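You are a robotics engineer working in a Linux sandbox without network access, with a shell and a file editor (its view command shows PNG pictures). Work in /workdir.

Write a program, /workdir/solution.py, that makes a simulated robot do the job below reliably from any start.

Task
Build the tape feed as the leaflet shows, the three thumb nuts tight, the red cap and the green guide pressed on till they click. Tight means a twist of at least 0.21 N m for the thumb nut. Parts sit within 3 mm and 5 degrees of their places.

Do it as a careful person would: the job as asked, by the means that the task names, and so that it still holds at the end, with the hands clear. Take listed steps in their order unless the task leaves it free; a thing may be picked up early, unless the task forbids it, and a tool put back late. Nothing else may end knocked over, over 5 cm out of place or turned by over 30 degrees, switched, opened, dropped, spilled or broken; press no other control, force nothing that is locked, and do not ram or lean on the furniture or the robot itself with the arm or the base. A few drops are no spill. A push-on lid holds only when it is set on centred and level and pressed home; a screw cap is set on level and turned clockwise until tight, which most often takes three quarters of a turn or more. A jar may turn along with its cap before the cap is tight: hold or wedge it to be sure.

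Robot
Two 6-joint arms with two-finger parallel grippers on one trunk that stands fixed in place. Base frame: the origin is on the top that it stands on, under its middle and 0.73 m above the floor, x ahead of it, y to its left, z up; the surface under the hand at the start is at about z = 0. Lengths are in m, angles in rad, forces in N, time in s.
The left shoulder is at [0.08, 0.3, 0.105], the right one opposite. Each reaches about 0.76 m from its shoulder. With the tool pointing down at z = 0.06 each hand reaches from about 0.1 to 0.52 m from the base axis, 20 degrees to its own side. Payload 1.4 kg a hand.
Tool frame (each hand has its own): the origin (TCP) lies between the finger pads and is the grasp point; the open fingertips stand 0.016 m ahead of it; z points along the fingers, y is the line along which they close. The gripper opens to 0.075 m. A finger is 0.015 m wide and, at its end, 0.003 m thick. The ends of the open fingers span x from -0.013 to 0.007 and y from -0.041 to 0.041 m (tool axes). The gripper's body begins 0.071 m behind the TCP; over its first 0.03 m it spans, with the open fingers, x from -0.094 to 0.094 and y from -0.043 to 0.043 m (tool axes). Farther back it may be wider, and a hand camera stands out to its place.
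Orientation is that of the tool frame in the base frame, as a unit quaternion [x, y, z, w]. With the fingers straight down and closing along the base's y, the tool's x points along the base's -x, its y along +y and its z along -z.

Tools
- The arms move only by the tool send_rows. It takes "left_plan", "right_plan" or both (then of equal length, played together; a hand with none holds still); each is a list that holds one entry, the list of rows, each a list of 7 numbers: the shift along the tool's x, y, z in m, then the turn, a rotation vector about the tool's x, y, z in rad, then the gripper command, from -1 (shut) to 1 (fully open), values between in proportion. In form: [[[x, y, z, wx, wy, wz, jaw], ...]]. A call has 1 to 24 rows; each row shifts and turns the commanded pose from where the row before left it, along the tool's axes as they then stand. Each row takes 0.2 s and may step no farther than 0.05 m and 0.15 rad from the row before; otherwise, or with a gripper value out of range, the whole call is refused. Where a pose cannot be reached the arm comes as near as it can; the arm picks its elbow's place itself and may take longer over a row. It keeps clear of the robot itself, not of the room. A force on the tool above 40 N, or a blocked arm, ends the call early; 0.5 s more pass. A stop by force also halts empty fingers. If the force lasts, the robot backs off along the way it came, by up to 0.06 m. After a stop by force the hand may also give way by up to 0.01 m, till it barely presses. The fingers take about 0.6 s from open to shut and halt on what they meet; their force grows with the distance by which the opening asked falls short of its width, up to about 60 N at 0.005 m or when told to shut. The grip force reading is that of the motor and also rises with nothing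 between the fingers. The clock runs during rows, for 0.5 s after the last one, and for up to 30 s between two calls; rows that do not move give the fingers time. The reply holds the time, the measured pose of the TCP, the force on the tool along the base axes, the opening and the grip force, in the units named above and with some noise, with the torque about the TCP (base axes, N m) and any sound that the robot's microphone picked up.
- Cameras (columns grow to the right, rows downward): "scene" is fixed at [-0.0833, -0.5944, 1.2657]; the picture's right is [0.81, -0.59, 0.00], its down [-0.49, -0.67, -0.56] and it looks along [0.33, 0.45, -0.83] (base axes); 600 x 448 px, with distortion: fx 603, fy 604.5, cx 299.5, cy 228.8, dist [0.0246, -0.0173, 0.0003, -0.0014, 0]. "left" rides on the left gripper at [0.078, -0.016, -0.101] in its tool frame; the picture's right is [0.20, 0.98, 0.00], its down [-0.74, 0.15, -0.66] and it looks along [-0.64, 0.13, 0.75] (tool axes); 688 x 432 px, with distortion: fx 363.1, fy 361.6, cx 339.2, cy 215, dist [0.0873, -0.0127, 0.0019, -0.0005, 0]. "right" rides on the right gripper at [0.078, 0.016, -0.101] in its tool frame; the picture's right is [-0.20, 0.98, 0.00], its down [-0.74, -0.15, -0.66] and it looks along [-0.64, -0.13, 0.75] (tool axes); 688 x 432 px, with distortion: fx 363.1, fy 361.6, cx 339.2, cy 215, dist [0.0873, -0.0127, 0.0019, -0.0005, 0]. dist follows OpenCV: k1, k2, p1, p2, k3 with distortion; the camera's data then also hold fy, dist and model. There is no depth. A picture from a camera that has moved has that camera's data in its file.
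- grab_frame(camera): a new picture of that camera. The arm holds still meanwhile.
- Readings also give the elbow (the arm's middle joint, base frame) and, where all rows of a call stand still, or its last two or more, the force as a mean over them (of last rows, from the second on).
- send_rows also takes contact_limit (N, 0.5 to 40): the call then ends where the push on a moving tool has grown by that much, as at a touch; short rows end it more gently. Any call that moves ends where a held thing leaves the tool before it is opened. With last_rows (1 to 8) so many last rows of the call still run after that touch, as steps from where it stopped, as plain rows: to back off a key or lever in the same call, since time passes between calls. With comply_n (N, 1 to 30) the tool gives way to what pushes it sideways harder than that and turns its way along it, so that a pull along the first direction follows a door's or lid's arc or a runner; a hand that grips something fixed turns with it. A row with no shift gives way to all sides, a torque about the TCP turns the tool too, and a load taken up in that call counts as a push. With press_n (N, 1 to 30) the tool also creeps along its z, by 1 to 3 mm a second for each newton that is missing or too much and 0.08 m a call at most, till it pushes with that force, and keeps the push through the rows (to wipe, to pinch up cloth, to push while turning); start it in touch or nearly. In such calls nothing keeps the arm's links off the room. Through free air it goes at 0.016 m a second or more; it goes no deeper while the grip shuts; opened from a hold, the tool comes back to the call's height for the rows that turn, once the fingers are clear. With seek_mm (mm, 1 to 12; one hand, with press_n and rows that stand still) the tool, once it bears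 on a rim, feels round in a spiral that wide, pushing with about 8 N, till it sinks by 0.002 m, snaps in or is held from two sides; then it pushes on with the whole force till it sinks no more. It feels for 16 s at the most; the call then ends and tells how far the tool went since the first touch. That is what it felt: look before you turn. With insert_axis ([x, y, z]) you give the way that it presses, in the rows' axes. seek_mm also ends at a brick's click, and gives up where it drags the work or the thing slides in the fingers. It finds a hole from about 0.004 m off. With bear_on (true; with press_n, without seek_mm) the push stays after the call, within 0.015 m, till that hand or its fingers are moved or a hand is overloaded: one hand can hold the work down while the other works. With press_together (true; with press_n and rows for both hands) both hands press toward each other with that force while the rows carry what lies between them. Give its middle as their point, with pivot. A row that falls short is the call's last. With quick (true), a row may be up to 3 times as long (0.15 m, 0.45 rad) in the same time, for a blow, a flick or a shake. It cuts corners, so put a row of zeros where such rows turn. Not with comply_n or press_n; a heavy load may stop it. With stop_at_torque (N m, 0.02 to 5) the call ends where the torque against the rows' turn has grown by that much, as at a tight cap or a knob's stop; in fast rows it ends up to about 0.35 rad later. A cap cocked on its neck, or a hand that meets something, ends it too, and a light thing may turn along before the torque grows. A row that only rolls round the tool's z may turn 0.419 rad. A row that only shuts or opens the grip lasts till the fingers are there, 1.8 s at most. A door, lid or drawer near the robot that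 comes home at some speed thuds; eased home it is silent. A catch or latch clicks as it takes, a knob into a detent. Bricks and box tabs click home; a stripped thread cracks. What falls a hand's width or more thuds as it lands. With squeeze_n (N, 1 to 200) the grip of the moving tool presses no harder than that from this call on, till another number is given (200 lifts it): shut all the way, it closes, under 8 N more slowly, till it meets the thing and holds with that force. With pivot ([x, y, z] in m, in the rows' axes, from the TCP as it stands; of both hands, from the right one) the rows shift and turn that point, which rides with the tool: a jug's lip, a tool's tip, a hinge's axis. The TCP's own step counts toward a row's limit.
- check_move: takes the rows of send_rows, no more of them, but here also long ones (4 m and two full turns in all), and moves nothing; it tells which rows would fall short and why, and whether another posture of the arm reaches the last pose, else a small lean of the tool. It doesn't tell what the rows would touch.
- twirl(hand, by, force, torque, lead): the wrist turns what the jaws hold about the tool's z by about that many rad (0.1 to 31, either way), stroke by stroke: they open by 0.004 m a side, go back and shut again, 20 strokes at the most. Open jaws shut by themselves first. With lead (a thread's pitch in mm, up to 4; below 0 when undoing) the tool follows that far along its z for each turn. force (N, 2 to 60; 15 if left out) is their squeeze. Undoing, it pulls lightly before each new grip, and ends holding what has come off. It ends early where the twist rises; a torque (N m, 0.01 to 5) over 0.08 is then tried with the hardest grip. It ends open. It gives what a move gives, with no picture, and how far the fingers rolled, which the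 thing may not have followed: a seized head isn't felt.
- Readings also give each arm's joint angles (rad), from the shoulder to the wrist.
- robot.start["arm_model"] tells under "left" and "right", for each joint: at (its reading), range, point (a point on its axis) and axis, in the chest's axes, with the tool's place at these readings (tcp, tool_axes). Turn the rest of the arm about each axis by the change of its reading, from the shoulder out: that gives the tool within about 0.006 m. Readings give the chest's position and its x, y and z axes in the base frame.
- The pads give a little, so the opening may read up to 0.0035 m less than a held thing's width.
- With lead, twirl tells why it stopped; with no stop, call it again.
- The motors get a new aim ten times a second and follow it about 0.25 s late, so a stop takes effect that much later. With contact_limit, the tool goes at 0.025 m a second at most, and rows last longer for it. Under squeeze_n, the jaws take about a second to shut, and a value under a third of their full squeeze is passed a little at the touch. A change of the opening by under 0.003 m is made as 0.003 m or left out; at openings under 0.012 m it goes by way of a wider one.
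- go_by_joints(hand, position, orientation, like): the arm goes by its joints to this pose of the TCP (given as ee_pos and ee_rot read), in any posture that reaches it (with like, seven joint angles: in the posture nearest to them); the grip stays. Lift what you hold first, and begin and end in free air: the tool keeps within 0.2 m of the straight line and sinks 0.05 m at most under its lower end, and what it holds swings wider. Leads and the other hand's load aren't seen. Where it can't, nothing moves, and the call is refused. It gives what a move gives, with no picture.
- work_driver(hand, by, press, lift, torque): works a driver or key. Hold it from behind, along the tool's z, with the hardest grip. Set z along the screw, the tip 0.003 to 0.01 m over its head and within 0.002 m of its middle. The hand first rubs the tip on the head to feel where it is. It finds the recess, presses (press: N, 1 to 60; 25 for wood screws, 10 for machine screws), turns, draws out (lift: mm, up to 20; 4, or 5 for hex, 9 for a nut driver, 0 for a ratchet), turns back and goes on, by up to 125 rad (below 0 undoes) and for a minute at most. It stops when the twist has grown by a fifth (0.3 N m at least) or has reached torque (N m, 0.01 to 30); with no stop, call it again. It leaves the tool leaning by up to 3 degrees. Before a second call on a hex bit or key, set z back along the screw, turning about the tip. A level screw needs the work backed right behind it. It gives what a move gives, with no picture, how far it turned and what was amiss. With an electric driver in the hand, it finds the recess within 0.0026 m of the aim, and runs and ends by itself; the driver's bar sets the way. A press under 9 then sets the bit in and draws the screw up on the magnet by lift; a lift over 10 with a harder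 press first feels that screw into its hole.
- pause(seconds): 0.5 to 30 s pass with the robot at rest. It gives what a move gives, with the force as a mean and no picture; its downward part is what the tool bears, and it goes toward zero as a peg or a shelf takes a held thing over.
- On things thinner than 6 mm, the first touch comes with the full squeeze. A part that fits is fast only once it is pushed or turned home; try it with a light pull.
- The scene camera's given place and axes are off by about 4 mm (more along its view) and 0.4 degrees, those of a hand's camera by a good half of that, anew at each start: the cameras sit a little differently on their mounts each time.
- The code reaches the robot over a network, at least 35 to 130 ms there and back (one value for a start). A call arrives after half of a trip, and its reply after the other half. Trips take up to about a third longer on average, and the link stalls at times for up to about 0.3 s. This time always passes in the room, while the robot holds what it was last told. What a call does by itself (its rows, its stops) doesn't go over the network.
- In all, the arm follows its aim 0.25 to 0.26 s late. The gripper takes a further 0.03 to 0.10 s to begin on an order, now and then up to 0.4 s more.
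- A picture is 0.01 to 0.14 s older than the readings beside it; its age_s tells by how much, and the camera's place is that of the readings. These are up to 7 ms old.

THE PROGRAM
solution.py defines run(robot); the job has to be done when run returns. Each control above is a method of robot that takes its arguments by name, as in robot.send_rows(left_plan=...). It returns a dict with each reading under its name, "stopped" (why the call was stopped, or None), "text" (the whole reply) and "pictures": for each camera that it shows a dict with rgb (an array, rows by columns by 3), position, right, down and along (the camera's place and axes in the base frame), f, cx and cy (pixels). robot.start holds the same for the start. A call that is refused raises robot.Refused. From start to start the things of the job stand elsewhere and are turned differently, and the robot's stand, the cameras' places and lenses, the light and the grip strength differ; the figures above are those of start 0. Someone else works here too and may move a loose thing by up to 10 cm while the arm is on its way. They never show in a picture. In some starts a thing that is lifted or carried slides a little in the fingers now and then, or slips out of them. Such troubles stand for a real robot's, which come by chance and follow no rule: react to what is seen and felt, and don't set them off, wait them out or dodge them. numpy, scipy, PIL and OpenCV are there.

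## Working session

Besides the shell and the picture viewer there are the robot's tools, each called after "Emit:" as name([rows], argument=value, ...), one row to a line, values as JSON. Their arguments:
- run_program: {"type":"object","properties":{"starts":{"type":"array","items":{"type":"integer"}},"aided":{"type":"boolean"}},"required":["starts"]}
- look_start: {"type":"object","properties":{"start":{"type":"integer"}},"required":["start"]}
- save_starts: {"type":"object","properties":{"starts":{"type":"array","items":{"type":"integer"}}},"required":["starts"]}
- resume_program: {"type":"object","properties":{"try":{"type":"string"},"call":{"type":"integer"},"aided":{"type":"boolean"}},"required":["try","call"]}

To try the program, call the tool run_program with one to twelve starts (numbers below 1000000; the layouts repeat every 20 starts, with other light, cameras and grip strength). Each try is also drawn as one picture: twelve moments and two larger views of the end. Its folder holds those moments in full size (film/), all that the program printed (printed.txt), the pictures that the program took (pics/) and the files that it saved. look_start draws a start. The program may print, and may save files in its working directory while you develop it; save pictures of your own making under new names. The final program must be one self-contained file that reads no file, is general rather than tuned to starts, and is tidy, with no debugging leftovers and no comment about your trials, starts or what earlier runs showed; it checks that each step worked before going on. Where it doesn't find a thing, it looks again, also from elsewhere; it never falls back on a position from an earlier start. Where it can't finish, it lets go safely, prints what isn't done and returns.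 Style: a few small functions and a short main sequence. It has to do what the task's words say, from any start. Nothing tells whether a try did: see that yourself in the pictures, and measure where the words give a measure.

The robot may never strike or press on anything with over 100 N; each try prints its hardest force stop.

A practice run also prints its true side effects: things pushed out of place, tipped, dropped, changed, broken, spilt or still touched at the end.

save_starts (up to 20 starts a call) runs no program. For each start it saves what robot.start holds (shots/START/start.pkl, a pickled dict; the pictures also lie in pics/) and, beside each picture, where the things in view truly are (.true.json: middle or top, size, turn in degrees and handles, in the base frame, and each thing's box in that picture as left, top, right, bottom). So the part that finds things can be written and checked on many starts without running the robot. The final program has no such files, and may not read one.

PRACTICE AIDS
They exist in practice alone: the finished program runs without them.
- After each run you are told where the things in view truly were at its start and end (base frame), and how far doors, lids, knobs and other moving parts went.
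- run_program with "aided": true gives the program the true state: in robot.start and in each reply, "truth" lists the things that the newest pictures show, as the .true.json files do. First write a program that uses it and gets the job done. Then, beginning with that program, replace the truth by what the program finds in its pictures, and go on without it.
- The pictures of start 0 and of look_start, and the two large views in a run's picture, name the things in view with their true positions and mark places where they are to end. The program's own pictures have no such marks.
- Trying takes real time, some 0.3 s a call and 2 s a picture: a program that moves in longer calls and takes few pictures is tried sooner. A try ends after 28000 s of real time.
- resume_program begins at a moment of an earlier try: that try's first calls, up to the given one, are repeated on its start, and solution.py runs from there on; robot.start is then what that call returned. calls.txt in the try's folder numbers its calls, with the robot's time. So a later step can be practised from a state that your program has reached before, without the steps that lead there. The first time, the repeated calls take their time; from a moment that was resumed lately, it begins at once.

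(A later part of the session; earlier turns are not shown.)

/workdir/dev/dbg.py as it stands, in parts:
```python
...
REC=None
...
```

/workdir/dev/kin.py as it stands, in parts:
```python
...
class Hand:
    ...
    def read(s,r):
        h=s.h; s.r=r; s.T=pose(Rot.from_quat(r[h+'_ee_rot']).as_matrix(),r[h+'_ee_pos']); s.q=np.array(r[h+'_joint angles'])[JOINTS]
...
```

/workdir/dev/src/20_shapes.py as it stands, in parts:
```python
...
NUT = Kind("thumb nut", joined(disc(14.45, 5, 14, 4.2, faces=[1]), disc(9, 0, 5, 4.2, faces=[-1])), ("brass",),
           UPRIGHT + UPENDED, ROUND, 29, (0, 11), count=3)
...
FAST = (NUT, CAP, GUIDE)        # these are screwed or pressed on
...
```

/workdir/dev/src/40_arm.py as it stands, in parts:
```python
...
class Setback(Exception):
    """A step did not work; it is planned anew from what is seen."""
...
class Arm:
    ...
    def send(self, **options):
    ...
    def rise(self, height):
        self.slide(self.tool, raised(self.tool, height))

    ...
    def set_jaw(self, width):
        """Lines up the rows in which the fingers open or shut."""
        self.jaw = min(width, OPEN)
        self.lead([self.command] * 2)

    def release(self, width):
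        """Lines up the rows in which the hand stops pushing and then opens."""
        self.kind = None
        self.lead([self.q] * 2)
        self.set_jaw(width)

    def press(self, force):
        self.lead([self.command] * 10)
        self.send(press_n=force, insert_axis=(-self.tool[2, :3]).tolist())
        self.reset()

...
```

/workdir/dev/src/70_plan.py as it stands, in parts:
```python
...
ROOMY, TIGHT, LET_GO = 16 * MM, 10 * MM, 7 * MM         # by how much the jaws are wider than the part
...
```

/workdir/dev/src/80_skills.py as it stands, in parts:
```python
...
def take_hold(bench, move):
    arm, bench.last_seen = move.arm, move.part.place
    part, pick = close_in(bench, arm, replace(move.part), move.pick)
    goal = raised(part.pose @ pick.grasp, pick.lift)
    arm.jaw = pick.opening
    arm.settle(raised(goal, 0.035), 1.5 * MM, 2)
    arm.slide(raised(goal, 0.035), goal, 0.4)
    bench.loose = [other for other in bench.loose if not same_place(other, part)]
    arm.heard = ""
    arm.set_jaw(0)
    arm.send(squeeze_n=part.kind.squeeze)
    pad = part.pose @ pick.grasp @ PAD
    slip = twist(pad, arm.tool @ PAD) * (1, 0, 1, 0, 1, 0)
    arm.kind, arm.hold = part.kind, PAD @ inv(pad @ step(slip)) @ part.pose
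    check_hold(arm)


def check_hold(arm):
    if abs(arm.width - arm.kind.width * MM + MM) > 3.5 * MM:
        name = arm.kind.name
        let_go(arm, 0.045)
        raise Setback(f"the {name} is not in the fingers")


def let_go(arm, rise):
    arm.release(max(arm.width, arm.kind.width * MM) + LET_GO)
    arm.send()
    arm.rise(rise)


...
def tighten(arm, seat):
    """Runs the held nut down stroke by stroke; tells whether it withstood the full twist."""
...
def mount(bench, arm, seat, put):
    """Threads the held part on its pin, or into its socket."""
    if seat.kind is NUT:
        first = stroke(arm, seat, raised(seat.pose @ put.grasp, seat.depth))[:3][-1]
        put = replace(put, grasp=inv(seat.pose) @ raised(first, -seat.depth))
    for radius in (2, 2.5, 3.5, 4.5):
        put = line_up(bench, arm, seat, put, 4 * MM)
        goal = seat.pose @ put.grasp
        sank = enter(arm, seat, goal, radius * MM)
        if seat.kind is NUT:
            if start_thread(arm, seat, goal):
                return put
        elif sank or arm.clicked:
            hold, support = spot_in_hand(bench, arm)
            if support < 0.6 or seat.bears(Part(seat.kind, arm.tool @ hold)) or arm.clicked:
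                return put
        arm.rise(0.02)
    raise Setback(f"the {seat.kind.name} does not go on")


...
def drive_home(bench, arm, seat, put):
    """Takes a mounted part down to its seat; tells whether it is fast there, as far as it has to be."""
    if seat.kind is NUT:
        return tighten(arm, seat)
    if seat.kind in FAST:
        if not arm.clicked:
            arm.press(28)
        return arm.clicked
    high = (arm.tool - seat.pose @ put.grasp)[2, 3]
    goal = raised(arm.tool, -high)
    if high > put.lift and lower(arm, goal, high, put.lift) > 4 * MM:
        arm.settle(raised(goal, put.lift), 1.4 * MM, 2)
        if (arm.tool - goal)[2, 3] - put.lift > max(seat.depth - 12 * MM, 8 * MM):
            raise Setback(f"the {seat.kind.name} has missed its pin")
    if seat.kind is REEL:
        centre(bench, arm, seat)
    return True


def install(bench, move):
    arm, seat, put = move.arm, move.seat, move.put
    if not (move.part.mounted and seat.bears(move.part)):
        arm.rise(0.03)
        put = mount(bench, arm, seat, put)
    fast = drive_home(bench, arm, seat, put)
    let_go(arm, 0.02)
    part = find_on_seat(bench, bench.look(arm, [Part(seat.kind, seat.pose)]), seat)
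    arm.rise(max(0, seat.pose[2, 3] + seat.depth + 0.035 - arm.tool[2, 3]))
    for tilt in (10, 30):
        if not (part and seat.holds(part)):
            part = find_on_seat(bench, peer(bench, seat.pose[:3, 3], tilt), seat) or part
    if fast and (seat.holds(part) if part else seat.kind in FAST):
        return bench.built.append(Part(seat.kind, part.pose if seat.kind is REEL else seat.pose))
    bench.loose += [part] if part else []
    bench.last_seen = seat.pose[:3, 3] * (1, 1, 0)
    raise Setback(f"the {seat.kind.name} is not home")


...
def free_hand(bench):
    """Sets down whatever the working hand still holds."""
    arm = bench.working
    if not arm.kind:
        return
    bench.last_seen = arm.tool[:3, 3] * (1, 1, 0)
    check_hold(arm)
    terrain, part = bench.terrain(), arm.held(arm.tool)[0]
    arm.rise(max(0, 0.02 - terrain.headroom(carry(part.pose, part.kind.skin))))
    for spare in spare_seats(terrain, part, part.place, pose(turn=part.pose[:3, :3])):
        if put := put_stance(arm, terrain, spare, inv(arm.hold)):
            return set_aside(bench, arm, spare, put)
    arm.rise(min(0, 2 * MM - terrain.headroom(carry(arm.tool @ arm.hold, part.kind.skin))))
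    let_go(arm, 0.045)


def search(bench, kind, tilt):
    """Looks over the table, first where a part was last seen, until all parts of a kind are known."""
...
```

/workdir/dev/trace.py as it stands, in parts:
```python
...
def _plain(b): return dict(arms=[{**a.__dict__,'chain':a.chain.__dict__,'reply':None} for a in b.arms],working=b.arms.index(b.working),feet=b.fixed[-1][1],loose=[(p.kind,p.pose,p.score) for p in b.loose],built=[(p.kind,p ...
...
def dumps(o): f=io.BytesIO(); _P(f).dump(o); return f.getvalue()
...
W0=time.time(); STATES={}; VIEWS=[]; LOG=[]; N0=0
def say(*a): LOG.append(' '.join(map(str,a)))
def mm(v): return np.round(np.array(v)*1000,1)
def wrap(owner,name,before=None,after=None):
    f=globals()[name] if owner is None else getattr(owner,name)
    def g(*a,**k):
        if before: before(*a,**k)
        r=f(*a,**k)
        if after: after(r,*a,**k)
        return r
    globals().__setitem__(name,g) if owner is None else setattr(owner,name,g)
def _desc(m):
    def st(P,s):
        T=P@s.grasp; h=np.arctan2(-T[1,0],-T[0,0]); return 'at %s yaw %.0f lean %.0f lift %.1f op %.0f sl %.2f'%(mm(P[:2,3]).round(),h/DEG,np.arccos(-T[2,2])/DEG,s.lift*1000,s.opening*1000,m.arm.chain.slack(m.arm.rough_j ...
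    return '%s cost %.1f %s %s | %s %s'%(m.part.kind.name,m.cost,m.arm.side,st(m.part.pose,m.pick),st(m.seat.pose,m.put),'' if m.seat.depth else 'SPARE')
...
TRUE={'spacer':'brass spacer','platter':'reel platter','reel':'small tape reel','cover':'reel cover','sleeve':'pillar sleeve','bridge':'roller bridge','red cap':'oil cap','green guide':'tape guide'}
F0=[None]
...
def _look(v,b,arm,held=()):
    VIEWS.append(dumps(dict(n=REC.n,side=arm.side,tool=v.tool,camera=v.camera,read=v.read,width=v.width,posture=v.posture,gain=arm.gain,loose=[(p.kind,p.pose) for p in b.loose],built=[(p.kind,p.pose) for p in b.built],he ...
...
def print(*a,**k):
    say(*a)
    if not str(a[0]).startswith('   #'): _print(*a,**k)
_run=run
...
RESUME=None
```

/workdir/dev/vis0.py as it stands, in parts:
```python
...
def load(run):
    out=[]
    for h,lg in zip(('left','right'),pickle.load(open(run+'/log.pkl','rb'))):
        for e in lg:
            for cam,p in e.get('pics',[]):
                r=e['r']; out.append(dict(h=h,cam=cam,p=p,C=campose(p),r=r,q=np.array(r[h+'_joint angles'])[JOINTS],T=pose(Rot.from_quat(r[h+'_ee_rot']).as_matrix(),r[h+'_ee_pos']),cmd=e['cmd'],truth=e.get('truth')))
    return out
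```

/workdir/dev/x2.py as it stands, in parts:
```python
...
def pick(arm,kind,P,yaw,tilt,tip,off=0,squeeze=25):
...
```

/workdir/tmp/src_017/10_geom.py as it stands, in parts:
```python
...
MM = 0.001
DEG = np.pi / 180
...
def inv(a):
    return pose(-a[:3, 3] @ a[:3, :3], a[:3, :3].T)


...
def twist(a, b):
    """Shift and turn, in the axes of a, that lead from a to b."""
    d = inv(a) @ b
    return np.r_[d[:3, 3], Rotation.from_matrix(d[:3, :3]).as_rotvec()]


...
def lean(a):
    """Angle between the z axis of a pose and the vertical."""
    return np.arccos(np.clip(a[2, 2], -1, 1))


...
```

```bash
cd /workdir; cat dev/trace.py dev/dbg.py dev/build.sh dev/lib.py dev/sv.py dev/calls.py dev/t12.py dev/t14.py
```

```text
# ---- tracing (development only)
import io
class _P(pickle.Pickler):
    def persistent_id(s,o):
        if isinstance(o,Kind): return ('k',o.name)
        if isinstance(o,Rec): return ('r',)
        if isinstance(o,Terrain): return ('t',)
        if o is LEAFLET: return ('l',)
class _U(pickle.Unpickler):
    def find_class(s,m,n): return globals()[n] if n in('Bench','Arm','Chain','Part','Solid','Match','Seat') else super().find_class(m,n)
    def persistent_load(s,p): return {k.name:k for k in KINDS+[RUBBER]}[p[1]] if p[0]=='k' else REC if p[0]=='r' else LEAFLET if p[0]=='l' else None
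def _plain(b): return dict(arms=[{**a.__dict__,'chain':a.chain.__dict__,'reply':None} for a in b.arms],working=b.arms.index(b.working),feet=b.fixed[-1][1],loose=[(p.kind,p.pose,p.score) for p in b.loose],built=[(p.kind,p.pose) for p in b.built])
def _unplain(d):
    b=Bench.__new__(Bench); b.arms=[]
    for x in d['arms']:
        a=Arm.__new__(Arm); a.__dict__.update(x); a.chain=Chain.__new__(Chain); a.chain.__dict__.update(x['chain']); b.arms.append(a)
    b.last_seen=np.zeros(3); b.working=b.arms[d['working']]; b.loose=[Part(*x) for x in d['loose']]; b.built=[Part(*x) for x in d['built']]
    b.fixed=placed([LEAFLET])+placed(FEET,d['feet']); b.ground=Terrain(placed(FIXTURE+STAND)+b.fixed); return b
def dumps(o): f=io.BytesIO(); _P(f).dump(o); return f.getvalue()
def loads(b): return _U(io.BytesIO(b)).load()
W0=time.time(); STATES={}; VIEWS=[]; LOG=[]; N0=0
def say(*a): LOG.append(' '.join(map(str,a)))
def mm(v): return np.round(np.array(v)*1000,1)
def wrap(owner,name,before=None,after=None):
    f=globals()[name] if owner is None else getattr(owner,name)
    def g(*a,**k):
        if before: before(*a,**k)
        r=f(*a,**k)
        if after: after(r,*a,**k)
        return r
    globals().__setitem__(name,g) if owner is None else setattr(owner,name,g)
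def _desc(m):
    def st(P,s):
        T=P@s.grasp; h=np.arctan2(-T[1,0],-T[0,0]); return 'at %s yaw %.0f lean %.0f lift %.1f op %.0f sl %.2f'%(mm(P[:2,3]).round(),h/DEG,np.arccos(-T[2,2])/DEG,s.lift*1000,s.opening*1000,m.arm.chain.slack(m.arm.rough_joints(T)))
    return '%s cost %.1f %s %s | %s %s'%(m.part.kind.name,m.cost,m.arm.side,st(m.part.pose,m.pick),st(m.seat.pose,m.put),'' if m.seat.depth else 'SPARE')
def _fetch(b,m): STATES[REC.n]=dumps(_plain(b)); say('#%d t%.0f wall%.0f'%(REC.n,m.arm.reply['t'],time.time()-W0),_desc(m)); m.was=m.part.pose
wrap(None,'take_hold',_fetch,lambda r,b,m: say('  gripped: moved',mm(twist(m.was,m.part.pose)[:3]),'score %.2f'%m.part.score,'w %.1f'%(m.arm.width*1000),'hold-nominal',mm(twist(inv(m.pick.grasp),m.arm.hold)[:3])))
TRUE={'spacer':'brass spacer','platter':'reel platter','reel':'small tape reel','cover':'reel cover','sleeve':'pillar sleeve','bridge':'roller bridge','red cap':'oil cap','green guide':'tape guide'}
F0=[None]
def truth_off(part):
    """estimate minus truth (mm), true tilt"""
    T=next((r.get('truth') for n,k,r in REC.log[::-1] if n=='grab_frame'),None)
    if not T: return ''
    for t in list(T)+list(REC.start.get('truth') or []):
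        if t['name']=='tape feed base': F0[0]=np.array(t['centre'])*(1,1,0)
    c=[t for t in T if t['name']==TRUE.get(part.kind.name,part.kind.name)]
    if F0[0] is None or not c: return 'true?'
    t=min(c,key=lambda t:norm(t['centre']-F0[0]-part.place)); return 'est-true %s tilt %.0f/%d'%(mm(part.place-t['centre']+F0[0]),lean(part.pose)/DEG,t['tilt'])
def _look(v,b,arm,held=()):
    VIEWS.append(dumps(dict(n=REC.n,side=arm.side,tool=v.tool,camera=v.camera,read=v.read,width=v.width,posture=v.posture,gain=arm.gain,loose=[(p.kind,p.pose) for p in b.loose],built=[(p.kind,p.pose) for p in b.built],held=[(p.kind,p.pose) for p in held])))
wrap(Bench,'look',None,_look)
wrap(Arm,'align',None,lambda m,arm,v,*a: REC.n>31 and say('  #%d align'%REC.n,mm(m.shift),'sup %.2f len %.0f'%(m.support,m.length)))
def _hand(r,b,arm):
    h,sup=r; d=loads(VIEWS.pop()); p=Part(arm.kind,d['tool']@h); VIEWS.append(dumps({**d,'held':[(arm.kind,p.pose)]}))
    D=inv(PAD)@h@inv(arm.hold)@PAD; w=twist(EYE,D); say('     in hand',mm(w[:3]),np.round(w[3:]/DEG,1),'sup %.2f'%sup,truth_off(p))
wrap(None,'spot_in_hand',None,_hand)
wrap(Arm,'settle',lambda arm,*a:setattr(arm,'n0',REC.n),lambda r,arm,g,*a: say('     settle x%d'%(REC.n-arm.n0),mm((arm.tool-g)[:3,3]),'bias',mm(arm.bias)))
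wrap(None,'lower',None,lambda r,arm,g,hi,lo: say('  #%d lower to %.1f'%(REC.n,lo*1000),mm((arm.tool-raised(g,lo))[:3,3]),'F',arm.reply[arm.side+'_wrist_force'],'w %.1f'%(arm.width*1000)))
wrap(None,'enter',lambda arm,*a:setattr(arm,'n1',REC.n),lambda r,arm,s,g,*a: say('  #%d SPIRAL'%REC.n,r,mm((arm.tool-raised(g,s.depth))[:3,3])) if REC.n>arm.n1+1 else None)
wrap(None,'start_thread',None,lambda r,*a: say('  #%d thread'%REC.n,r))
wrap(None,'tighten',None,lambda r,arm,s: say('  #%d tight'%REC.n,r,arm.twist))
wrap(None,'peer',lambda b,p,t: say('  #%d PEER'%REC.n,mm(p),t))
wrap(None,'find_on_seat',None,lambda p,b,v,s: say('  #%d seat'%REC.n,*(('NONE',) if not p else (mm(p.place-s.pose[:3,3]),'lean %.1f sup %.2f'%(lean(p.pose)/DEG,p.score),truth_off(p)))))
wrap(Arm,'push',lambda arm,*a,**k:setattr(arm,'t0',arm.tool),lambda r,arm,*a,**k: say('  #%d push'%REC.n,a,k,r,mm((arm.tool-arm.t0)[:3,3]),'F',arm.reply[arm.side+'_wrist_force']))
_print=print
def print(*a,**k):
    say(*a)
    if not str(a[0]).startswith('   #'): _print(*a,**k)
_run=run
def run(robot):
    global REC; REC=robot=Rec(robot); t0=time.process_time()
    try:
        if RESUME:
            st=pickle.load(open(RESUME[0]+'/states.pkl','rb')); REC.n=RESUME[1]; b=_unplain(loads(st[RESUME[1]]))
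            r=robot._r.pause(seconds=0.5) if 'left_ee_pos' not in robot.start else robot.start
            REC.n+=r is not robot.start
            for a in b.arms: a.note(r)
            for t in pickle.load(open(RESUME[0]+'/rec.pkl','rb'))[0].get('truth') or []:
                if t['name']=='tape feed base': F0[0]=np.array(t['centre'])*(1,1,0)
            resumed(b)
        else: _run(robot)
    finally:
        robot.save(); pickle.dump(STATES,open('states.pkl','wb')); pickle.dump(VIEWS,open('views.pkl','wb')); say('cpu %.0f wall %.0f'%(time.process_time()-t0,time.time()-W0)); open('log.txt','w').write('\n'.join(LOG)+'\n')
def resumed(b):
    global Bench
    B=Bench; Bench=lambda r:b
    try: _run(REC)
    finally: Bench=B
RESUME=None

# ================= development only
import pickle, time, os, sys
np.set_printoptions(precision=1,suppress=True,linewidth=200)
class Rec:
    def __init__(s,robot): s._r=robot; s.start=robot.start; s.Refused=robot.Refused; s.log=[]; s.n=0; s.verbose=True
    def __getattr__(s,name):
        def call(**kw):
            s.n+=1
            try: r=getattr(s._r,name)(**kw)
            except s.Refused as e: s.log.append((name,kw,str(e))); print('   #%d %s REFUSED %s'%(s.n,name,e)); raise
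            s.log.append((name,kw,{k:({c:{a:b for a,b in p.items() if a!='rgb'} for c,p in v.items()} if k=='pictures' else v) for k,v in r.items()}))
            extra={k:v for k,v in r.items() if v and not k.startswith(('left_','right_','chest','left joints','right joints')) and k not in('t','text','pictures','truth','arm_model')}
            if extra and s.verbose: print('   #%d %s'%(s.n,name),extra)
            return r
        return call
    def save(s): pickle.dump(({k:v for k,v in s.start.items()},s.log),open('rec.pkl','wb'))
REC=None
def overlay(view,bodies,blockers=(),scale=2,im=None,col=(255,0,255),gamma=.8):
    if im is None: im=cv2.resize((255*(np.clip(view.rgb,0,255)/255)**gamma).astype(np.uint8)[...,::-1],None,fx=scale,fy=scale,interpolation=cv2.INTER_CUBIC)
    if bodies:
        pts=view.outline(bodies,blockers)[0]
        for u in view.project(pts): cv2.circle(im,tuple(int(16*((a+.5)*scale-.5)) for a in u),10,col,-1,cv2.LINE_AA,4)
    return im
def shot(view,bodies,tag=''):
    os.makedirs('dbg',exist_ok=True); cv2.imwrite('dbg/%03d_%s.jpg'%(REC.n,tag.replace(' ','_')),overlay(view,bodies)[:720])
#!/bin/bash
# build.sh [tail files...]  -> solution.py
cd /workdir; cat dev/src/*.py "$@" > solution.py
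import glob,pickle,sys,json,os,time
sys.path.insert(0,'/workdir/dev')
for _f in sorted(glob.glob('/workdir/dev/src/*.py')): exec(compile(open(_f).read(),_f,'exec'))
from mont import mont
np.set_printoptions(precision=2,suppress=True,linewidth=200)
def overlay(view,bodies,blockers=(),scale=2,im=None,col=(255,0,255),gamma=.8):
    if im is None: im=cv2.resize((255*(np.clip(view.rgb,0,255)/255)**gamma).astype(np.uint8)[...,::-1],None,fx=scale,fy=scale,interpolation=cv2.INTER_CUBIC)
    if bodies:
        pts=view.outline(bodies,blockers)[0]
        for u in view.project(pts): cv2.circle(im,tuple(int(16*((a+.5)*scale-.5)) for a in u),12,col,-1,cv2.LINE_AA,4)
    return im
def crop(view,im,point,half=60,scale=2):
    u=(view.project(np.array(point,float))*scale).astype(int); h=int(half*scale); im=cv2.copyMakeBorder(im,h,h,h,h,cv2.BORDER_CONSTANT); u=np.clip(u,0,np.array(im.shape[1::-1])-2*h)
    return im[u[1]:u[1]+2*h,u[0]:u[0]+2*h]
def picture(run,n,cam,meta):
    f=sorted(glob.glob(f'{run}/pics/*_{cam}.png'))
    for x in f:
        j=json.load(open(x[:-3]+'json'))
        if np.allclose(j['position'],meta['position'],atol=1e-9) and np.allclose(j['right'],meta['right'],atol=1e-9) and abs(j.get('age_s',0)-meta.get('age_s',0))<1e-9:
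            return dict(meta,rgb=cv2.imread(x)[...,::-1].copy())
    raise KeyError((n,cam))
class EndOfLog(Exception): pass
class Replay:
    class Refused(Exception): pass
    def __init__(s,run):
        s.run=run; s.start,s.log=pickle.load(open(run+'/rec.pkl','rb')); s.n=0
    def __getattr__(s,name):
        def call(**kw):
            if s.n>=len(s.log): raise EndOfLog()
            nm,k0,r=s.log[s.n]; s.n+=1
            if nm!=name: raise EndOfLog(f'diverged at {s.n}: {name} vs {nm}')
            if isinstance(r,str): raise s.Refused(r)
            if name=='grab_frame': r=dict(r,pictures={c:picture(s.run,s.n,c,m) for c,m in r['pictures'].items()})
            return r
        return call
    def truth(s):
        out=[]
        for r in [s.start]+[l[2] for l in s.log if not isinstance(l[2],str)]:
            for t in r.get('truth') or []:
                if not any(o['name']==t['name'] and norm(np.subtract(o['centre'],t['centre']))<.005 for o in out): out.append(t)
        return out
def logged_views(run):
    """arms, [(arm, view)] from a recorded run, without running the program."""
    rb=Replay(run); arms={h:Arm(rb,h) for h in('left','right')}; out=[]
    while rb.n<len(rb.log):
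        name,kw,r=rb.log[rb.n]
        if name=='grab_frame': a=arms[kw['camera']]; v=a.snap(); v.n=rb.n; out.append((a,v)); continue
        rb.n+=1
        if isinstance(r,str): continue
        for h,a in arms.items():
            a.note(r)
            if name=='go_by_joints' and kw['hand']==h: a.command=a.chain.joints(pose(kw['position'],Rotation.from_quat(kw['orientation']).as_matrix()))
            elif name=='send_rows' and h+'_plan' in kw:
                T=a.chain.forward(a.command)
                for row in kw[h+'_plan'][0]: T=T@step(np.array(row[:6]))
                a.command=a.chain.joints(T)
                if np.abs(a.command-a.q).max()>.04: a.command=a.q
    return rb,arms,out
SURVEYS=sorted(['/workdir/runs/010_start21']+glob.glob('/workdir/runs/01[12]_*'),key=lambda r:r[-2:])
def survey_data(n):
    F,F0,V,T=pickle.load(open(f'/workdir/tmp/survey{n}.pkl','rb'))
    for v in V: v.rgb=v.rgb.astype(np.float32)
    return F,F0,V,T
import io
class _U(pickle.Unpickler):
    def find_class(s,m,n): return globals()[n] if n in('Bench','Arm','Chain','Part','Solid','Match','Seat') else super().find_class(m,n)
    def persistent_load(s,p): return {k.name:k for k in KINDS+[RUBBER]}[p[1]] if p[0]=='k' else LEAFLET if p[0]=='l' else None
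def loads(b): return _U(io.BytesIO(b)).load()
def run_views(run,which=None):
    """{call number: View} of a traced run, with .loose/.built/.held parts"""
    start,log=pickle.load(open(run+'/rec.pkl','rb')); out={}
    metas=[(r['pictures'],) for n,k,r in log if n=='grab_frame']
    for b in pickle.load(open(run+'/views.pkl','rb')):
        d=loads(b)
        if which is not None and d['n'] not in which: continue
        meta=next(m[d['side']] for m, in metas if d['side'] in m and norm(np.array(m[d['side']]['position'])-d['read'][:3,3])<1e-9)
        v=View(picture(run,d['n'],d['side'],meta),d['gain']); v.camera,v.tool,v.width,v.posture,v.side,v.n=d['camera'],d['tool'],d['width'],d['posture'],d['side'],d['n']
        v.hand=fingers(v.width,v.tool)
        for k in('loose','built','held'): setattr(v,k,[Part(*x) for x in d[k]])
        out[d['n']]=v
    return out
# usage: sv.py run half scale n n n ...  -> tmp/a.png crops round the tool's pad (half=0: whole picture)
from lib import *
run=glob.glob('/workdir/runs/'+sys.argv[1]+'*')[0]; half=int(sys.argv[2]); sc=float(sys.argv[3]); ns=[int(a) for a in sys.argv[4:]]
V=run_views(run,ns); ims=[]
for n in ns:
    v=V[n]; allb=placed(FIXTURE)+bodies_of(v.built)
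    im=overlay(v,allb if not os.environ.get('NO') else [],bodies_of(v.held+v.loose),scale=sc,col=(255,255,0),gamma=.7)
    if not os.environ.get('NO'): overlay(v,bodies_of(v.held+v.loose),allb,scale=sc,im=im)
    if half: im=crop(v,im,(v.tool@pose((0,0,float(os.environ.get('Z',.025)))))[:3,3],half,sc).copy()
    cv2.putText(im,str(n),(5,20),0,.7,(0,0,255),2); ims.append(im)
cols=max(1,min(len(ims),1500//ims[0].shape[1]))
while len(ims)%cols: ims.append(np.zeros_like(ims[0]))
cv2.imwrite('/workdir/tmp/a.png',np.vstack([np.hstack(ims[i:i+cols]) for i in range(0,len(ims),cols)]))
# usage: calls.py run a b : one line per call
import pickle,sys,glob,numpy as np
run=glob.glob('/workdir/runs/'+sys.argv[1]+'*')[0]
s,log=pickle.load(open(run+'/rec.pkl','rb')); T=[0]+[float(l.split()[1]) for l in open(run+'/calls.txt') if l[0].isdigit()]
off=len(T)-1-len(log)
for n in range(int(sys.argv[2]),min(int(sys.argv[3]),len(T))):
    nm,k,r=log[n-1-off]; side=k.get('hand') or k.get('camera') or ('left' if 'left_plan' in k else 'right')
    x='' if nm=='grab_frame' or isinstance(r,str) else '%s w%.1f F%s tz%.2f %s %s'%(np.round(np.array(r[side+'_ee_pos'])*1000,1),r[side+'_width']*1000,r[side+'_wrist_force'],r[side+'_torque'][2],r.get('heard') or '',(r['stopped'] or '')[:70])
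    print(n,'%.1f'%(T[n]-T[n-1]),nm[:4],side[0],len(k.get(side+'_plan',[[]])[0]),{a:b for a,b in k.items() if 'plan' not in a and a not in('like','orientation','position','hand','camera','insert_axis')} or '',x)
from lib import *
L=pickle.load(open('../tmp/layouts.pkl','rb')); K={k.name:k for k in KINDS+[RUBBER]}
def mk(n):
    F,F0,V,T=survey_data(n); b=Bench.__new__(Bench); b.arms=list(dict.fromkeys(v.arm for v in V)); b.built=[]; b.loose=[]
    b.fixed=placed([LEAFLET])+placed(FEET,inv(F)); b.ground=Terrain(placed(FIXTURE+STAND)+b.fixed)
    for v in V: b.review(v.arm.aim(v))
    for a in b.arms: a.q=a.overview(60)
    return b,T
if __name__=='__main__':
  for n in map(int,sys.argv[1:]):
    t0=time.time(); b,T=mk(n); pickle.dump([(p.kind.name,p.pose,p.score) for p in b.loose],open(f'../tmp/loose{n}.pkl','wb'))
    from collections import Counter
    want=Counter(s.kind.name for st in LEAFLET_STEPS for s in st); got=Counter(p.kind.name for p in b.loose)
    print(n,'%.0fs'%(time.time()-t0),'missing',dict(want-got),'extra',[(p.kind.name,round(p.score,2),(p.place*1000).round()) for p in b.loose if p.kind.name in got-want],'low',[(p.kind.name,round(float(p.score),2)) for p in b.loose if p.score<.6],flush=True)
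from lib import *
K={k.name:k for k in KINDS+[RUBBER]}
def mk(n):
    F,F0,V,T=survey_data(n); b=Bench.__new__(Bench); b.arms=list(dict.fromkeys(v.arm for v in V)); b.built=[]
    b.loose=[Part(K[k],P,s) for k,P,s in pickle.load(open(f'../tmp/loose{n}.pkl','rb'))]
    if n==34: [p for p in b.loose if p.kind is ROLLER][1].kind=RUBBER
    b.fixed=placed([LEAFLET])+placed(FEET,inv(F)); b.ground=Terrain(placed(FIXTURE+STAND)+b.fixed)
    for a in b.arms: a.q=a.overview(60)
    return b
def desc(m):
    def st(P,s):
        T=P@s.grasp; h=np.arctan2(-T[1,0],-T[0,0]); return 'yaw%4.0f lean%3.0f lift%4.1f op%3.0f sl%.2f'%(h/DEG,np.arccos(-T[2,2])/DEG,s.lift*1000,s.opening*1000,m.arm.chain.slack(m.arm.rough_joints(T)))
    return '%-13s %5.1f %s %s | %s %s'%(m.part.kind.name,m.cost,m.arm.side[0],st(m.part.pose,m.pick),st(m.seat.pose,m.put),'' if m.seat.depth else 'SPARE %s %.0f'%((m.seat.pose[:2,3]*1000).round(),lean(m.seat.pose)/DEG))
if __name__=='__main__':
  verbose=len(sys.argv)==2
  for n in map(int,sys.argv[1:]):
    b=mk(n); t0=time.time(); cnt=0
    for st in LEAFLET_STEPS:
        for seat in st:
            for k in range(4):
                ps=[p for p in b.loose if p.kind is seat.kind]
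                if not ps: print(n,'no',seat.kind.name); break
                t1=time.time(); ms=[plan(b,p,seat) for p in ps]; m=min([m for m in ms if m],key=lambda m:m.cost,default=None)
                if not m: print(n,'NO PLAN',seat.kind.name,[((p.place*1000).round(),round(lean(p.pose)/DEG)) for p in ps]); b.loose.remove(ps[0]); b.built.append(Part(seat.kind,seat.pose)); break
                cnt+=1
                if verbose or m.cost>3.5: print(n,desc(m),'%.1fs'%(time.time()-t1),flush=True)
                m.part.pose=m.seat.pose; m.arm.q=m.arm.rough_joints(m.seat.pose@m.put.grasp)
                if m.seat is seat: b.loose.remove(m.part); b.built.append(m.part); break
    print(n,'moves',cnt,'%.0fs'%(time.time()-t0))
```

```bash
cd /workdir; python - <<'E'
import pickle,glob
for run in sorted(glob.glob('runs/017*')):
    s,log=pickle.load(open(run+'/rec.pkl','rb'))
    print(run,[(i+1,r['heard']) for i,(n,k,r) in enumerate(log) if not isinstance(r,str) and r.get('heard')])
    print(set(r['stopped'][:90] for n,k,r in log if not isinstance(r,str) and r.get('stopped')))
    print(s.get('truth')[:2])
f=pickle.load(open('tmp/f0.pkl','rb')); print(len(f), f[0], f[5])
E
ls runs | tail -5; ls runs/017_start0; head -5 runs/017_start0/calls.txt
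```

```text
runs/017_start0 []
{'stopped in row 24 (left hand): the torque grew by the amount asked; the commanded pose is '}
[{'name': 'brake ring', 'centre': [0.475, 0.297, 0.014], 'size': [0.038, 0.038, 0.01], 'yaw': -73.0, 'tilt': 0, 'foot_top_z': [0.009, 0.019]}, {'name': 'reel platter', 'centre': [0.32, 0.415, 0.019], 'size': [0.116, 0.116, 0.019], 'yaw': -90.0, 'tilt': 0, 'foot_top_z': [0.009, 0.028]}]
runs/017_start1 [(1250, 'snap'), (1256, 'pop')]
{'stopped in row 5 (left hand): the torque grew by the amount asked; the commanded pose is n', 'stopped in row 3 (left hand): the torque grew by the amount asked; the commanded pose is n', 'stopped in row 7 (left hand): the torque grew by the amount asked; the commanded pose is n', 'stopped in row 4 (right hand): the held thing left the tool; the commanded pose is now the', 'stopped in row 2 (left hand): the held thing left the tool; the commanded pose is now the '}
[{'name': 'brake ring', 'centre': [0.448, 0.3, 0.014], 'size': [0.038, 0.038, 0.01], 'yaw': 87.0, 'tilt': 0, 'foot_top_z': [0.009, 0.019]}, {'name': 'reel platter', 'centre': [0.313, 0.409, 0.019], 'size': [0.116, 0.116, 0.019], 'yaw': -166.0, 'tilt': 0, 'foot_top_z': [0.009, 0.028]}]
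20 [[1.    0.    0.    0.335]
 [0.    1.    0.    0.145]
 [0.    0.    1.    0.   ]
 [0.    0.    0.    1.   ]] [[1.    0.    0.    0.285]
 [0.    1.    0.    0.095]
 [0.    0.    1.    0.   ]
 [0.    0.    0.    1.   ]]
014_start0
015_start0
016_start0
017_start0
017_start1
calls.txt
film
film.png
log.txt
pics
printed.txt
rec.pkl
solution.py
states.pkl
views.pkl
1 0.8 s go_by_joints
2 6.0 s send_rows
3 6.8 s go_by_joints
4 11.9 s send_rows
5 13.7 s send_rows
```

```bash
cd /workdir; python - <<'E'
import re,pickle,numpy as np
f=pickle.load(open('tmp/f0.pkl','rb'))
F={k:[round(float(v[0,3]),4),round(float(v[1,3]),4)] for k,v in f.items()}
print(F, [round(float(np.degrees(np.arctan2(v[1,0],v[0,0]))),1) for v in f.values()])
s=open('dev/trace.py').read()
s=s.replace("""loose=[(p.kind,p.pose,p.score) for p in b.loose],built=[(p.kind,p.pose) for p in b.built])
def _unplain""","""loose=[(p.kind,p.pose,p.score,p.mounted) for p in b.loose],built=[(p.kind,p.pose) for p in b.built])
def _unplain""")
s=s.replace("b.last_seen=np.zeros(3); b.working","b.last_seen=np.zeros(3); b.vain_searches=[]; b.working")
a=s.index("def _fetch("); b=s.index("TRUE={")
s=s[:a]+'''WALL=2400
class TimeUp(Exception): pass
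def _fetch(b,m):
    STATES[REC.n]=dumps(_plain(b)); say('#%d t%.0f wall%.0f'%(REC.n,m.arm.reply['t'],time.time()-W0),_desc(m),'MOUNTED' if m.part.mounted else ''); m.was=m.part.pose
def _closed(r,b,arm,part,pick): say('  close: moved',mm(r[0].place-part.place),'score %.2f lift %.1f op %.0f'%(r[0].score,r[1].lift*1000,r[1].opening*1000),truth_off(r[0]))
wrap(None,'close_in',None,_closed)
wrap(None,'take_hold',_fetch,lambda r,b,m: say('  #%d gripped: w %.1f'%(REC.n,m.arm.width*1000),'hold-nominal',mm(twist(inv(m.pick.grasp),m.arm.hold)[:3])))
def _late(*a,**k):
    if time.time()-W0>WALL: raise TimeUp()
wrap(None,'travel',_late)
'''+s[b:]
a=s.index("F0=[None]"); b=s.index("def _look(")
s=s[:a]+'''F0=%r
START=[None]
def truth_off(part):
    """estimate minus truth (mm), true tilt"""
    T=next((r.get('truth') for n,k,r in REC.log[::-1] if n=='grab_frame'),None)
    if not T or START[0] is None: return ''
    f0=np.r_[F0[START[0]%%20],0]
    c=[t for t in T if t['name']==TRUE.get(part.kind.name,part.kind.name)]
    if not c: return 'true?'
    t=min(c,key=lambda t:norm(t['centre']-f0-part.place)); return 'est-true %%s tilt %%.0f/%%d'%%(mm(part.place-t['centre']+f0),lean(part.pose)/DEG,t['tilt'])
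'''%F+s[b:]
s=s.replace("""wrap(Arm,'push',lambda arm,*a,**k:setattr(arm,'t0',arm.tool),lambda r,arm,*a,**k: say('  #%d push'""","""wrap(Arm,'press',lambda arm,*a,**k:setattr(arm,'t0',arm.tool),lambda r,arm,*a,**k: say('  #%d press'""")
s=s.replace("""            for t in pickle.load(open(RESUME[0]+'/rec.pkl','rb'))[0].get('truth') or []:
                if t['name']=='tape feed base': F0[0]=np.array(t['centre'])*(1,1,0)
""","")
s=s.replace("""t0=time.process_time()
    try:""","""t0=time.process_time()
    import re; m=re.search(r'start(\\d+)',os.getcwd()); START[0]=int(m.group(1)) if m else None; say(os.getcwd())
    try:""")
s=s.replace("""        else: _run(robot)
    finally:""","""        else: _run(robot)
    except TimeUp: print('WALL LIMIT')
    finally:""")
open('dev/trace.py','w').write(s)
E
cat runs/017_start0/printed.txt | head -20; grep -n "cwd\|getcwd" -r dev/*.py | head
```

```text
{0: [0.335, 0.145], 1: [0.335, 0.145], 2: [0.335, 0.095], 3: [0.285, 0.195], 4: [0.335, 0.145], 5: [0.285, 0.095], 6: [0.335, 0.145], 7: [0.335, 0.145], 8: [0.285, 0.095], 9: [0.285, 0.095], 10: [0.335, 0.145], 11: [0.335, 0.145], 12: [0.285, 0.095], 13: [0.335, 0.095], 14: [0.285, 0.195], 15: [0.335, 0.145], 16: [0.335, 0.045], 17: [0.335, 0.095], 18: [0.335, 0.195], 19: [0.335, 0.145]} [0.0, 0.0, 0.0, 0.0, 0.0, 0.0, 0.0, 0.0, 0.0, 0.0, 0.0, 0.0, 0.0, 0.0, 0.0, 0.0, 0.0, 0.0, 0.0, 0.0]
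Trying anew: the thumb nut does not lie as expected.
Trying anew: the green guide does not lie as expected.
Trying anew: the green guide does not lie as expected.
Trying anew: the green guide does not lie as expected.
Trying anew: the green guide does not lie as expected.
Trying anew: the green guide does not lie as expected.
Trying anew: the green guide does not lie as expected.
Trying anew: the green guide does not lie as expected.
Trying anew: the green guide does not lie as expected.
Trying anew: the green guide does not lie as expected.
Trying anew: the green guide does not lie as expected.
Trying anew: the green guide does not lie as expected.
Trying anew: the green guide does not lie as expected.
Trying anew: the green guide does not lie as expected.
Trying anew: the green guide does not lie as expected.
Trying anew: the green guide does not lie as expected.
Trying anew: the green guide does not lie as expected.
Trying anew: the green guide does not lie as expected.
Trying anew: the green guide does not lie as expected.
Not built in: green guide, red cap.
dev/trace.py:81:    import re; m=re.search(r'start(\d+)',os.getcwd()); START[0]=int(m.group(1)) if m else None; say(os.getcwd())
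```

```bash
cd /workdir; python - <<'E'
import re
s=open('dev/trace.py').read()
a=s.index("F0={"); b=s.index("def truth_off")
s=s[:a]+"BENCH=[None]\n"+s[b:]
s=s.replace("""    if not T or START[0] is None: return ''
    f0=np.r_[F0[START[0]%20],0]
""","""    if not T or BENCH[0] is None: return ''
    f0=np.r_[np.round((inv(BENCH[0].arms[0].base)[:2,3]-(.035,.045))/.05)*.05+(.035,.045),0]
""")
s=re.sub(r"    import re; m=re.search.*\n","",s)
s=s.replace("def _fetch(b,m):\n","def _fetch(b,m):\n    BENCH[0]=b\n")
open('dev/trace.py','w').write(s)

s=open('dev/src/80_skills.py').read()
s=s.replace('''def check_hold(arm):
    if abs(arm.width - arm.kind.width * MM + MM) > 3.5 * MM:
        name = arm.kind.name
        let_go(arm, 0.045)
        raise Setback(f"the {name} is not in the fingers")


def let_go(arm, rise):
    arm.release(max(arm.width, arm.kind.width * MM) + LET_GO)
    arm.send()
    arm.rise(rise)
''','''def spans(arm, kind):
    return abs(arm.width - kind.width * MM + MM) < 3.5 * MM


def check_hold(arm):
    if not spans(arm, kind := arm.kind):
        let_go(arm, kind, 0.045)
        raise Setback(f"the {kind.name} is not in the fingers")


def let_go(arm, kind, rise):
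    arm.release(max(arm.width, kind.width * MM) + LET_GO)
    arm.send()
    arm.rise(rise)
''')
s=s.replace('''        arm.set_jaw(0)
        arm.kind = NUT
        if snug:''','''        arm.set_jaw(0)
        if snug:''')
s=s.replace('''        check_hold(arm)
    return False
''','''        if not spans(arm, NUT):
            break
    return False
''')
s=s.replace('''    if seat.kind is NUT:
        return tighten(arm, seat)
    if seat.kind in FAST:
        if not arm.clicked:
            arm.press(28)
        return arm.clicked
''','''    if seat.kind in FAST:
        with suppress(Setback):
            if seat.kind is NUT:
                return tighten(arm, seat)
            if not arm.clicked:
                arm.press(28)
        return arm.clicked
''')
s=s.replace("    let_go(arm, 0.02)\n","    let_go(arm, seat.kind, 0.02)\n")
s=s.replace('''put.lift)
    let_go(arm, 0.045)''','''put.lift)
    let_go(arm, seat.kind, 0.045)''')
s=s.replace('''part.kind.skin))))
    let_go(arm, 0.045)''','''part.kind.skin))))
    let_go(arm, part.kind, 0.045)''')
open('dev/src/80_skills.py','w').write(s)
E
grep -n "let_go" dev/src/*.py; cd dev; export OMP_NUM_THREADS=1 OPENBLAS_NUM_THREADS=1; (python t12.py 20 21 22 23 24 25 26 27 28 29 > ../tmp/o1.txt 2>&1 &); python t12.py 30 31 32 33 34 35 36 37 38 39 > ../tmp/o2.txt 2>&1; sleep 5; cat ../tmp/o1.txt ../tmp/o2.txt
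```

```text
dev/src/80_skills.py:103:        let_go(arm, kind, 0.045)
dev/src/80_skills.py:107:def let_go(arm, kind, rise):
dev/src/80_skills.py:277:    let_go(arm, seat.kind, 0.02)
dev/src/80_skills.py:293:    let_go(arm, seat.kind, 0.045)
dev/src/80_skills.py:310:    let_go(arm, part.kind, 0.045)
20 6s missing {} extra [] low []
21 6s missing {} extra [] low []
22 7s missing {} extra [] low []
23 9s missing {'thumb nut': 1} extra [] low [('reel', 0.52)]
24 8s missing {} extra [] low []
25 10s missing {} extra [] low []
26 7s missing {} extra [] low []
27 6s missing {} extra [] low []
28 9s missing {} extra [] low []
29 7s missing {} extra [] low []
30 7s missing {} extra [] low []
31 10s missing {} extra [] low []
32 8s missing {} extra [] low []
33 8s missing {} extra [] low [('green guide', 0.59)]
34 12s missing {'rubber roller': 1} extra [('guide roller', np.float64(0.95), array([ -17., -320.,   22.])), ('guide roller', np.float64(0.92), array([  -0., -240.,   22.])), ('guide roller', np.float64(0.88), array([  72., -464.,   22.]))] low []
35 9s missing {} extra [] low []
36 6s missing {} extra [] low [('reel', 0.59), ('green guide', 0.56)]
37 8s missing {} extra [] low []
38 7s missing {} extra [] low []
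39 6s missing {} extra [] low []
```

```bash
cd /workdir/dev; export OMP_NUM_THREADS=1 OPENBLAS_NUM_THREADS=1; (python t14.py 20 21 22 23 24 25 26 27 28 29 > ../tmp/o1.txt 2>&1 &); python t14.py 30 31 32 33 34 35 36 37 38 39 > ../tmp/o2.txt 2>&1; sleep 15; cat ../tmp/o1.txt ../tmp/o2.txt
```

```text
20 guide roller    3.5 r yaw -70 lean 35 lift 0.4 op 46 sl0.27 | yaw  90 lean 57 lift 0.0 op 37 sl0.78  0.4s
20 green guide     7.2 r yaw  -1 lean 10 lift 0.0 op 42 sl0.32 | yaw 130 lean 10 lift 0.0 op 33 sl0.55 SPARE [-130. -200.] 90 1.7s
20 moves 19 13s
21 moves 19 13s
22 NO PLAN green guide [(array([ -99., -424.,   11.]), 96)]
22 moves 17 14s
23 no thumb nut
23 moves 17 10s
24 green guide     7.4 r yaw   9 lean 24 lift 0.2 op 42 sl0.87 | yaw 130 lean 21 lift 0.3 op 33 sl0.42 SPARE [ -50. -220.] 90 1.3s
24 moves 20 13s
25 NO PLAN guide roller [(array([-113., -390.,   15.]), 90)]
25 green guide     9.7 r yaw  23 lean 25 lift 0.0 op 42 sl0.40 | yaw 130 lean 25 lift 0.0 op 33 sl0.54 SPARE [ -50. -220.] 90 1.2s
25 moves 18 25s
26 green guide     7.2 r yaw  49 lean 21 lift 0.4 op 42 sl0.75 | yaw 130 lean 21 lift 0.3 op 33 sl0.36 SPARE [  10. -220.] 90 1.5s
26 moves 19 13s
27 green guide     8.1 r yaw -23 lean  2 lift 0.0 op 42 sl0.21 | yaw 170 lean  2 lift 0.0 op 33 sl0.33 SPARE [-150.  -80.] 90 1.2s
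27 moves 19 13s
28 green guide     7.4 r yaw -30 lean 21 lift 0.0 op 42 sl0.20 | yaw 170 lean 21 lift 0.0 op 33 sl0.20 SPARE [ -50. -220.] 90 1.1s
28 moves 19 14s
29 green guide     8.0 r yaw -22 lean  8 lift 0.0 op 42 sl0.17 | yaw 150 lean  9 lift 0.0 op 33 sl0.43 SPARE [ -50. -220.] 90 1.3s
29 moves 20 16s
30 thumb nut       4.4 l yaw  90 lean  2 lift 0.0 op 45 sl0.28 | yaw -90 lean 46 lift 0.0 op 36 sl0.38 SPARE [-130.  -80.] 0 0.8s
30 moves 20 15s
31 green guide     8.6 r yaw  68 lean  2 lift 3.3 op 42 sl0.57 | yaw 130 lean  2 lift 0.0 op 33 sl0.63 SPARE [-130. -200.] 90 1.6s
31 moves 20 16s
32 green guide     7.3 r yaw  44 lean  9 lift 0.0 op 42 sl0.61 | yaw 130 lean 10 lift 0.0 op 33 sl0.44 SPARE [  10. -220.] 90 1.0s
32 moves 19 13s
33 moves 18 10s
34 green guide     3.9 r yaw  47 lean  6 lift 3.5 op 36 sl0.54 | yaw  90 lean 57 lift 0.0 op 33 sl0.73  0.2s
34 red cap         9.2 r yaw -89 lean 32 lift 1.4 op 32 sl0.38 | yaw -60 lean 13 lift 0.0 op 23 sl0.52 SPARE [ -10. -280.] 90 6.7s
34 moves 19 16s
35 moves 18 12s
36 moves 18 12s
37 green guide     7.9 r yaw -51 lean 16 lift 2.4 op 42 sl0.25 | yaw 130 lean 10 lift 0.0 op 33 sl0.50 SPARE [ -50. -280.] 90 1.4s
37 moves 19 15s
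38 green guide     7.7 r yaw  13 lean 10 lift 0.0 op 42 sl0.66 | yaw 130 lean 10 lift 0.0 op 33 sl0.36 SPARE [ -50. -360.] 90 1.4s
38 NO PLAN red cap [(array([ 239., -265.,    8.]), 90)]
38 moves 18 17s
39 green guide     7.9 r yaw -31 lean 14 lift 0.0 op 42 sl0.16 | yaw 130 lean 10 lift 0.0 op 33 sl0.55 SPARE [ -50. -280.] 90 1.5s
39 moves 21 16s
```

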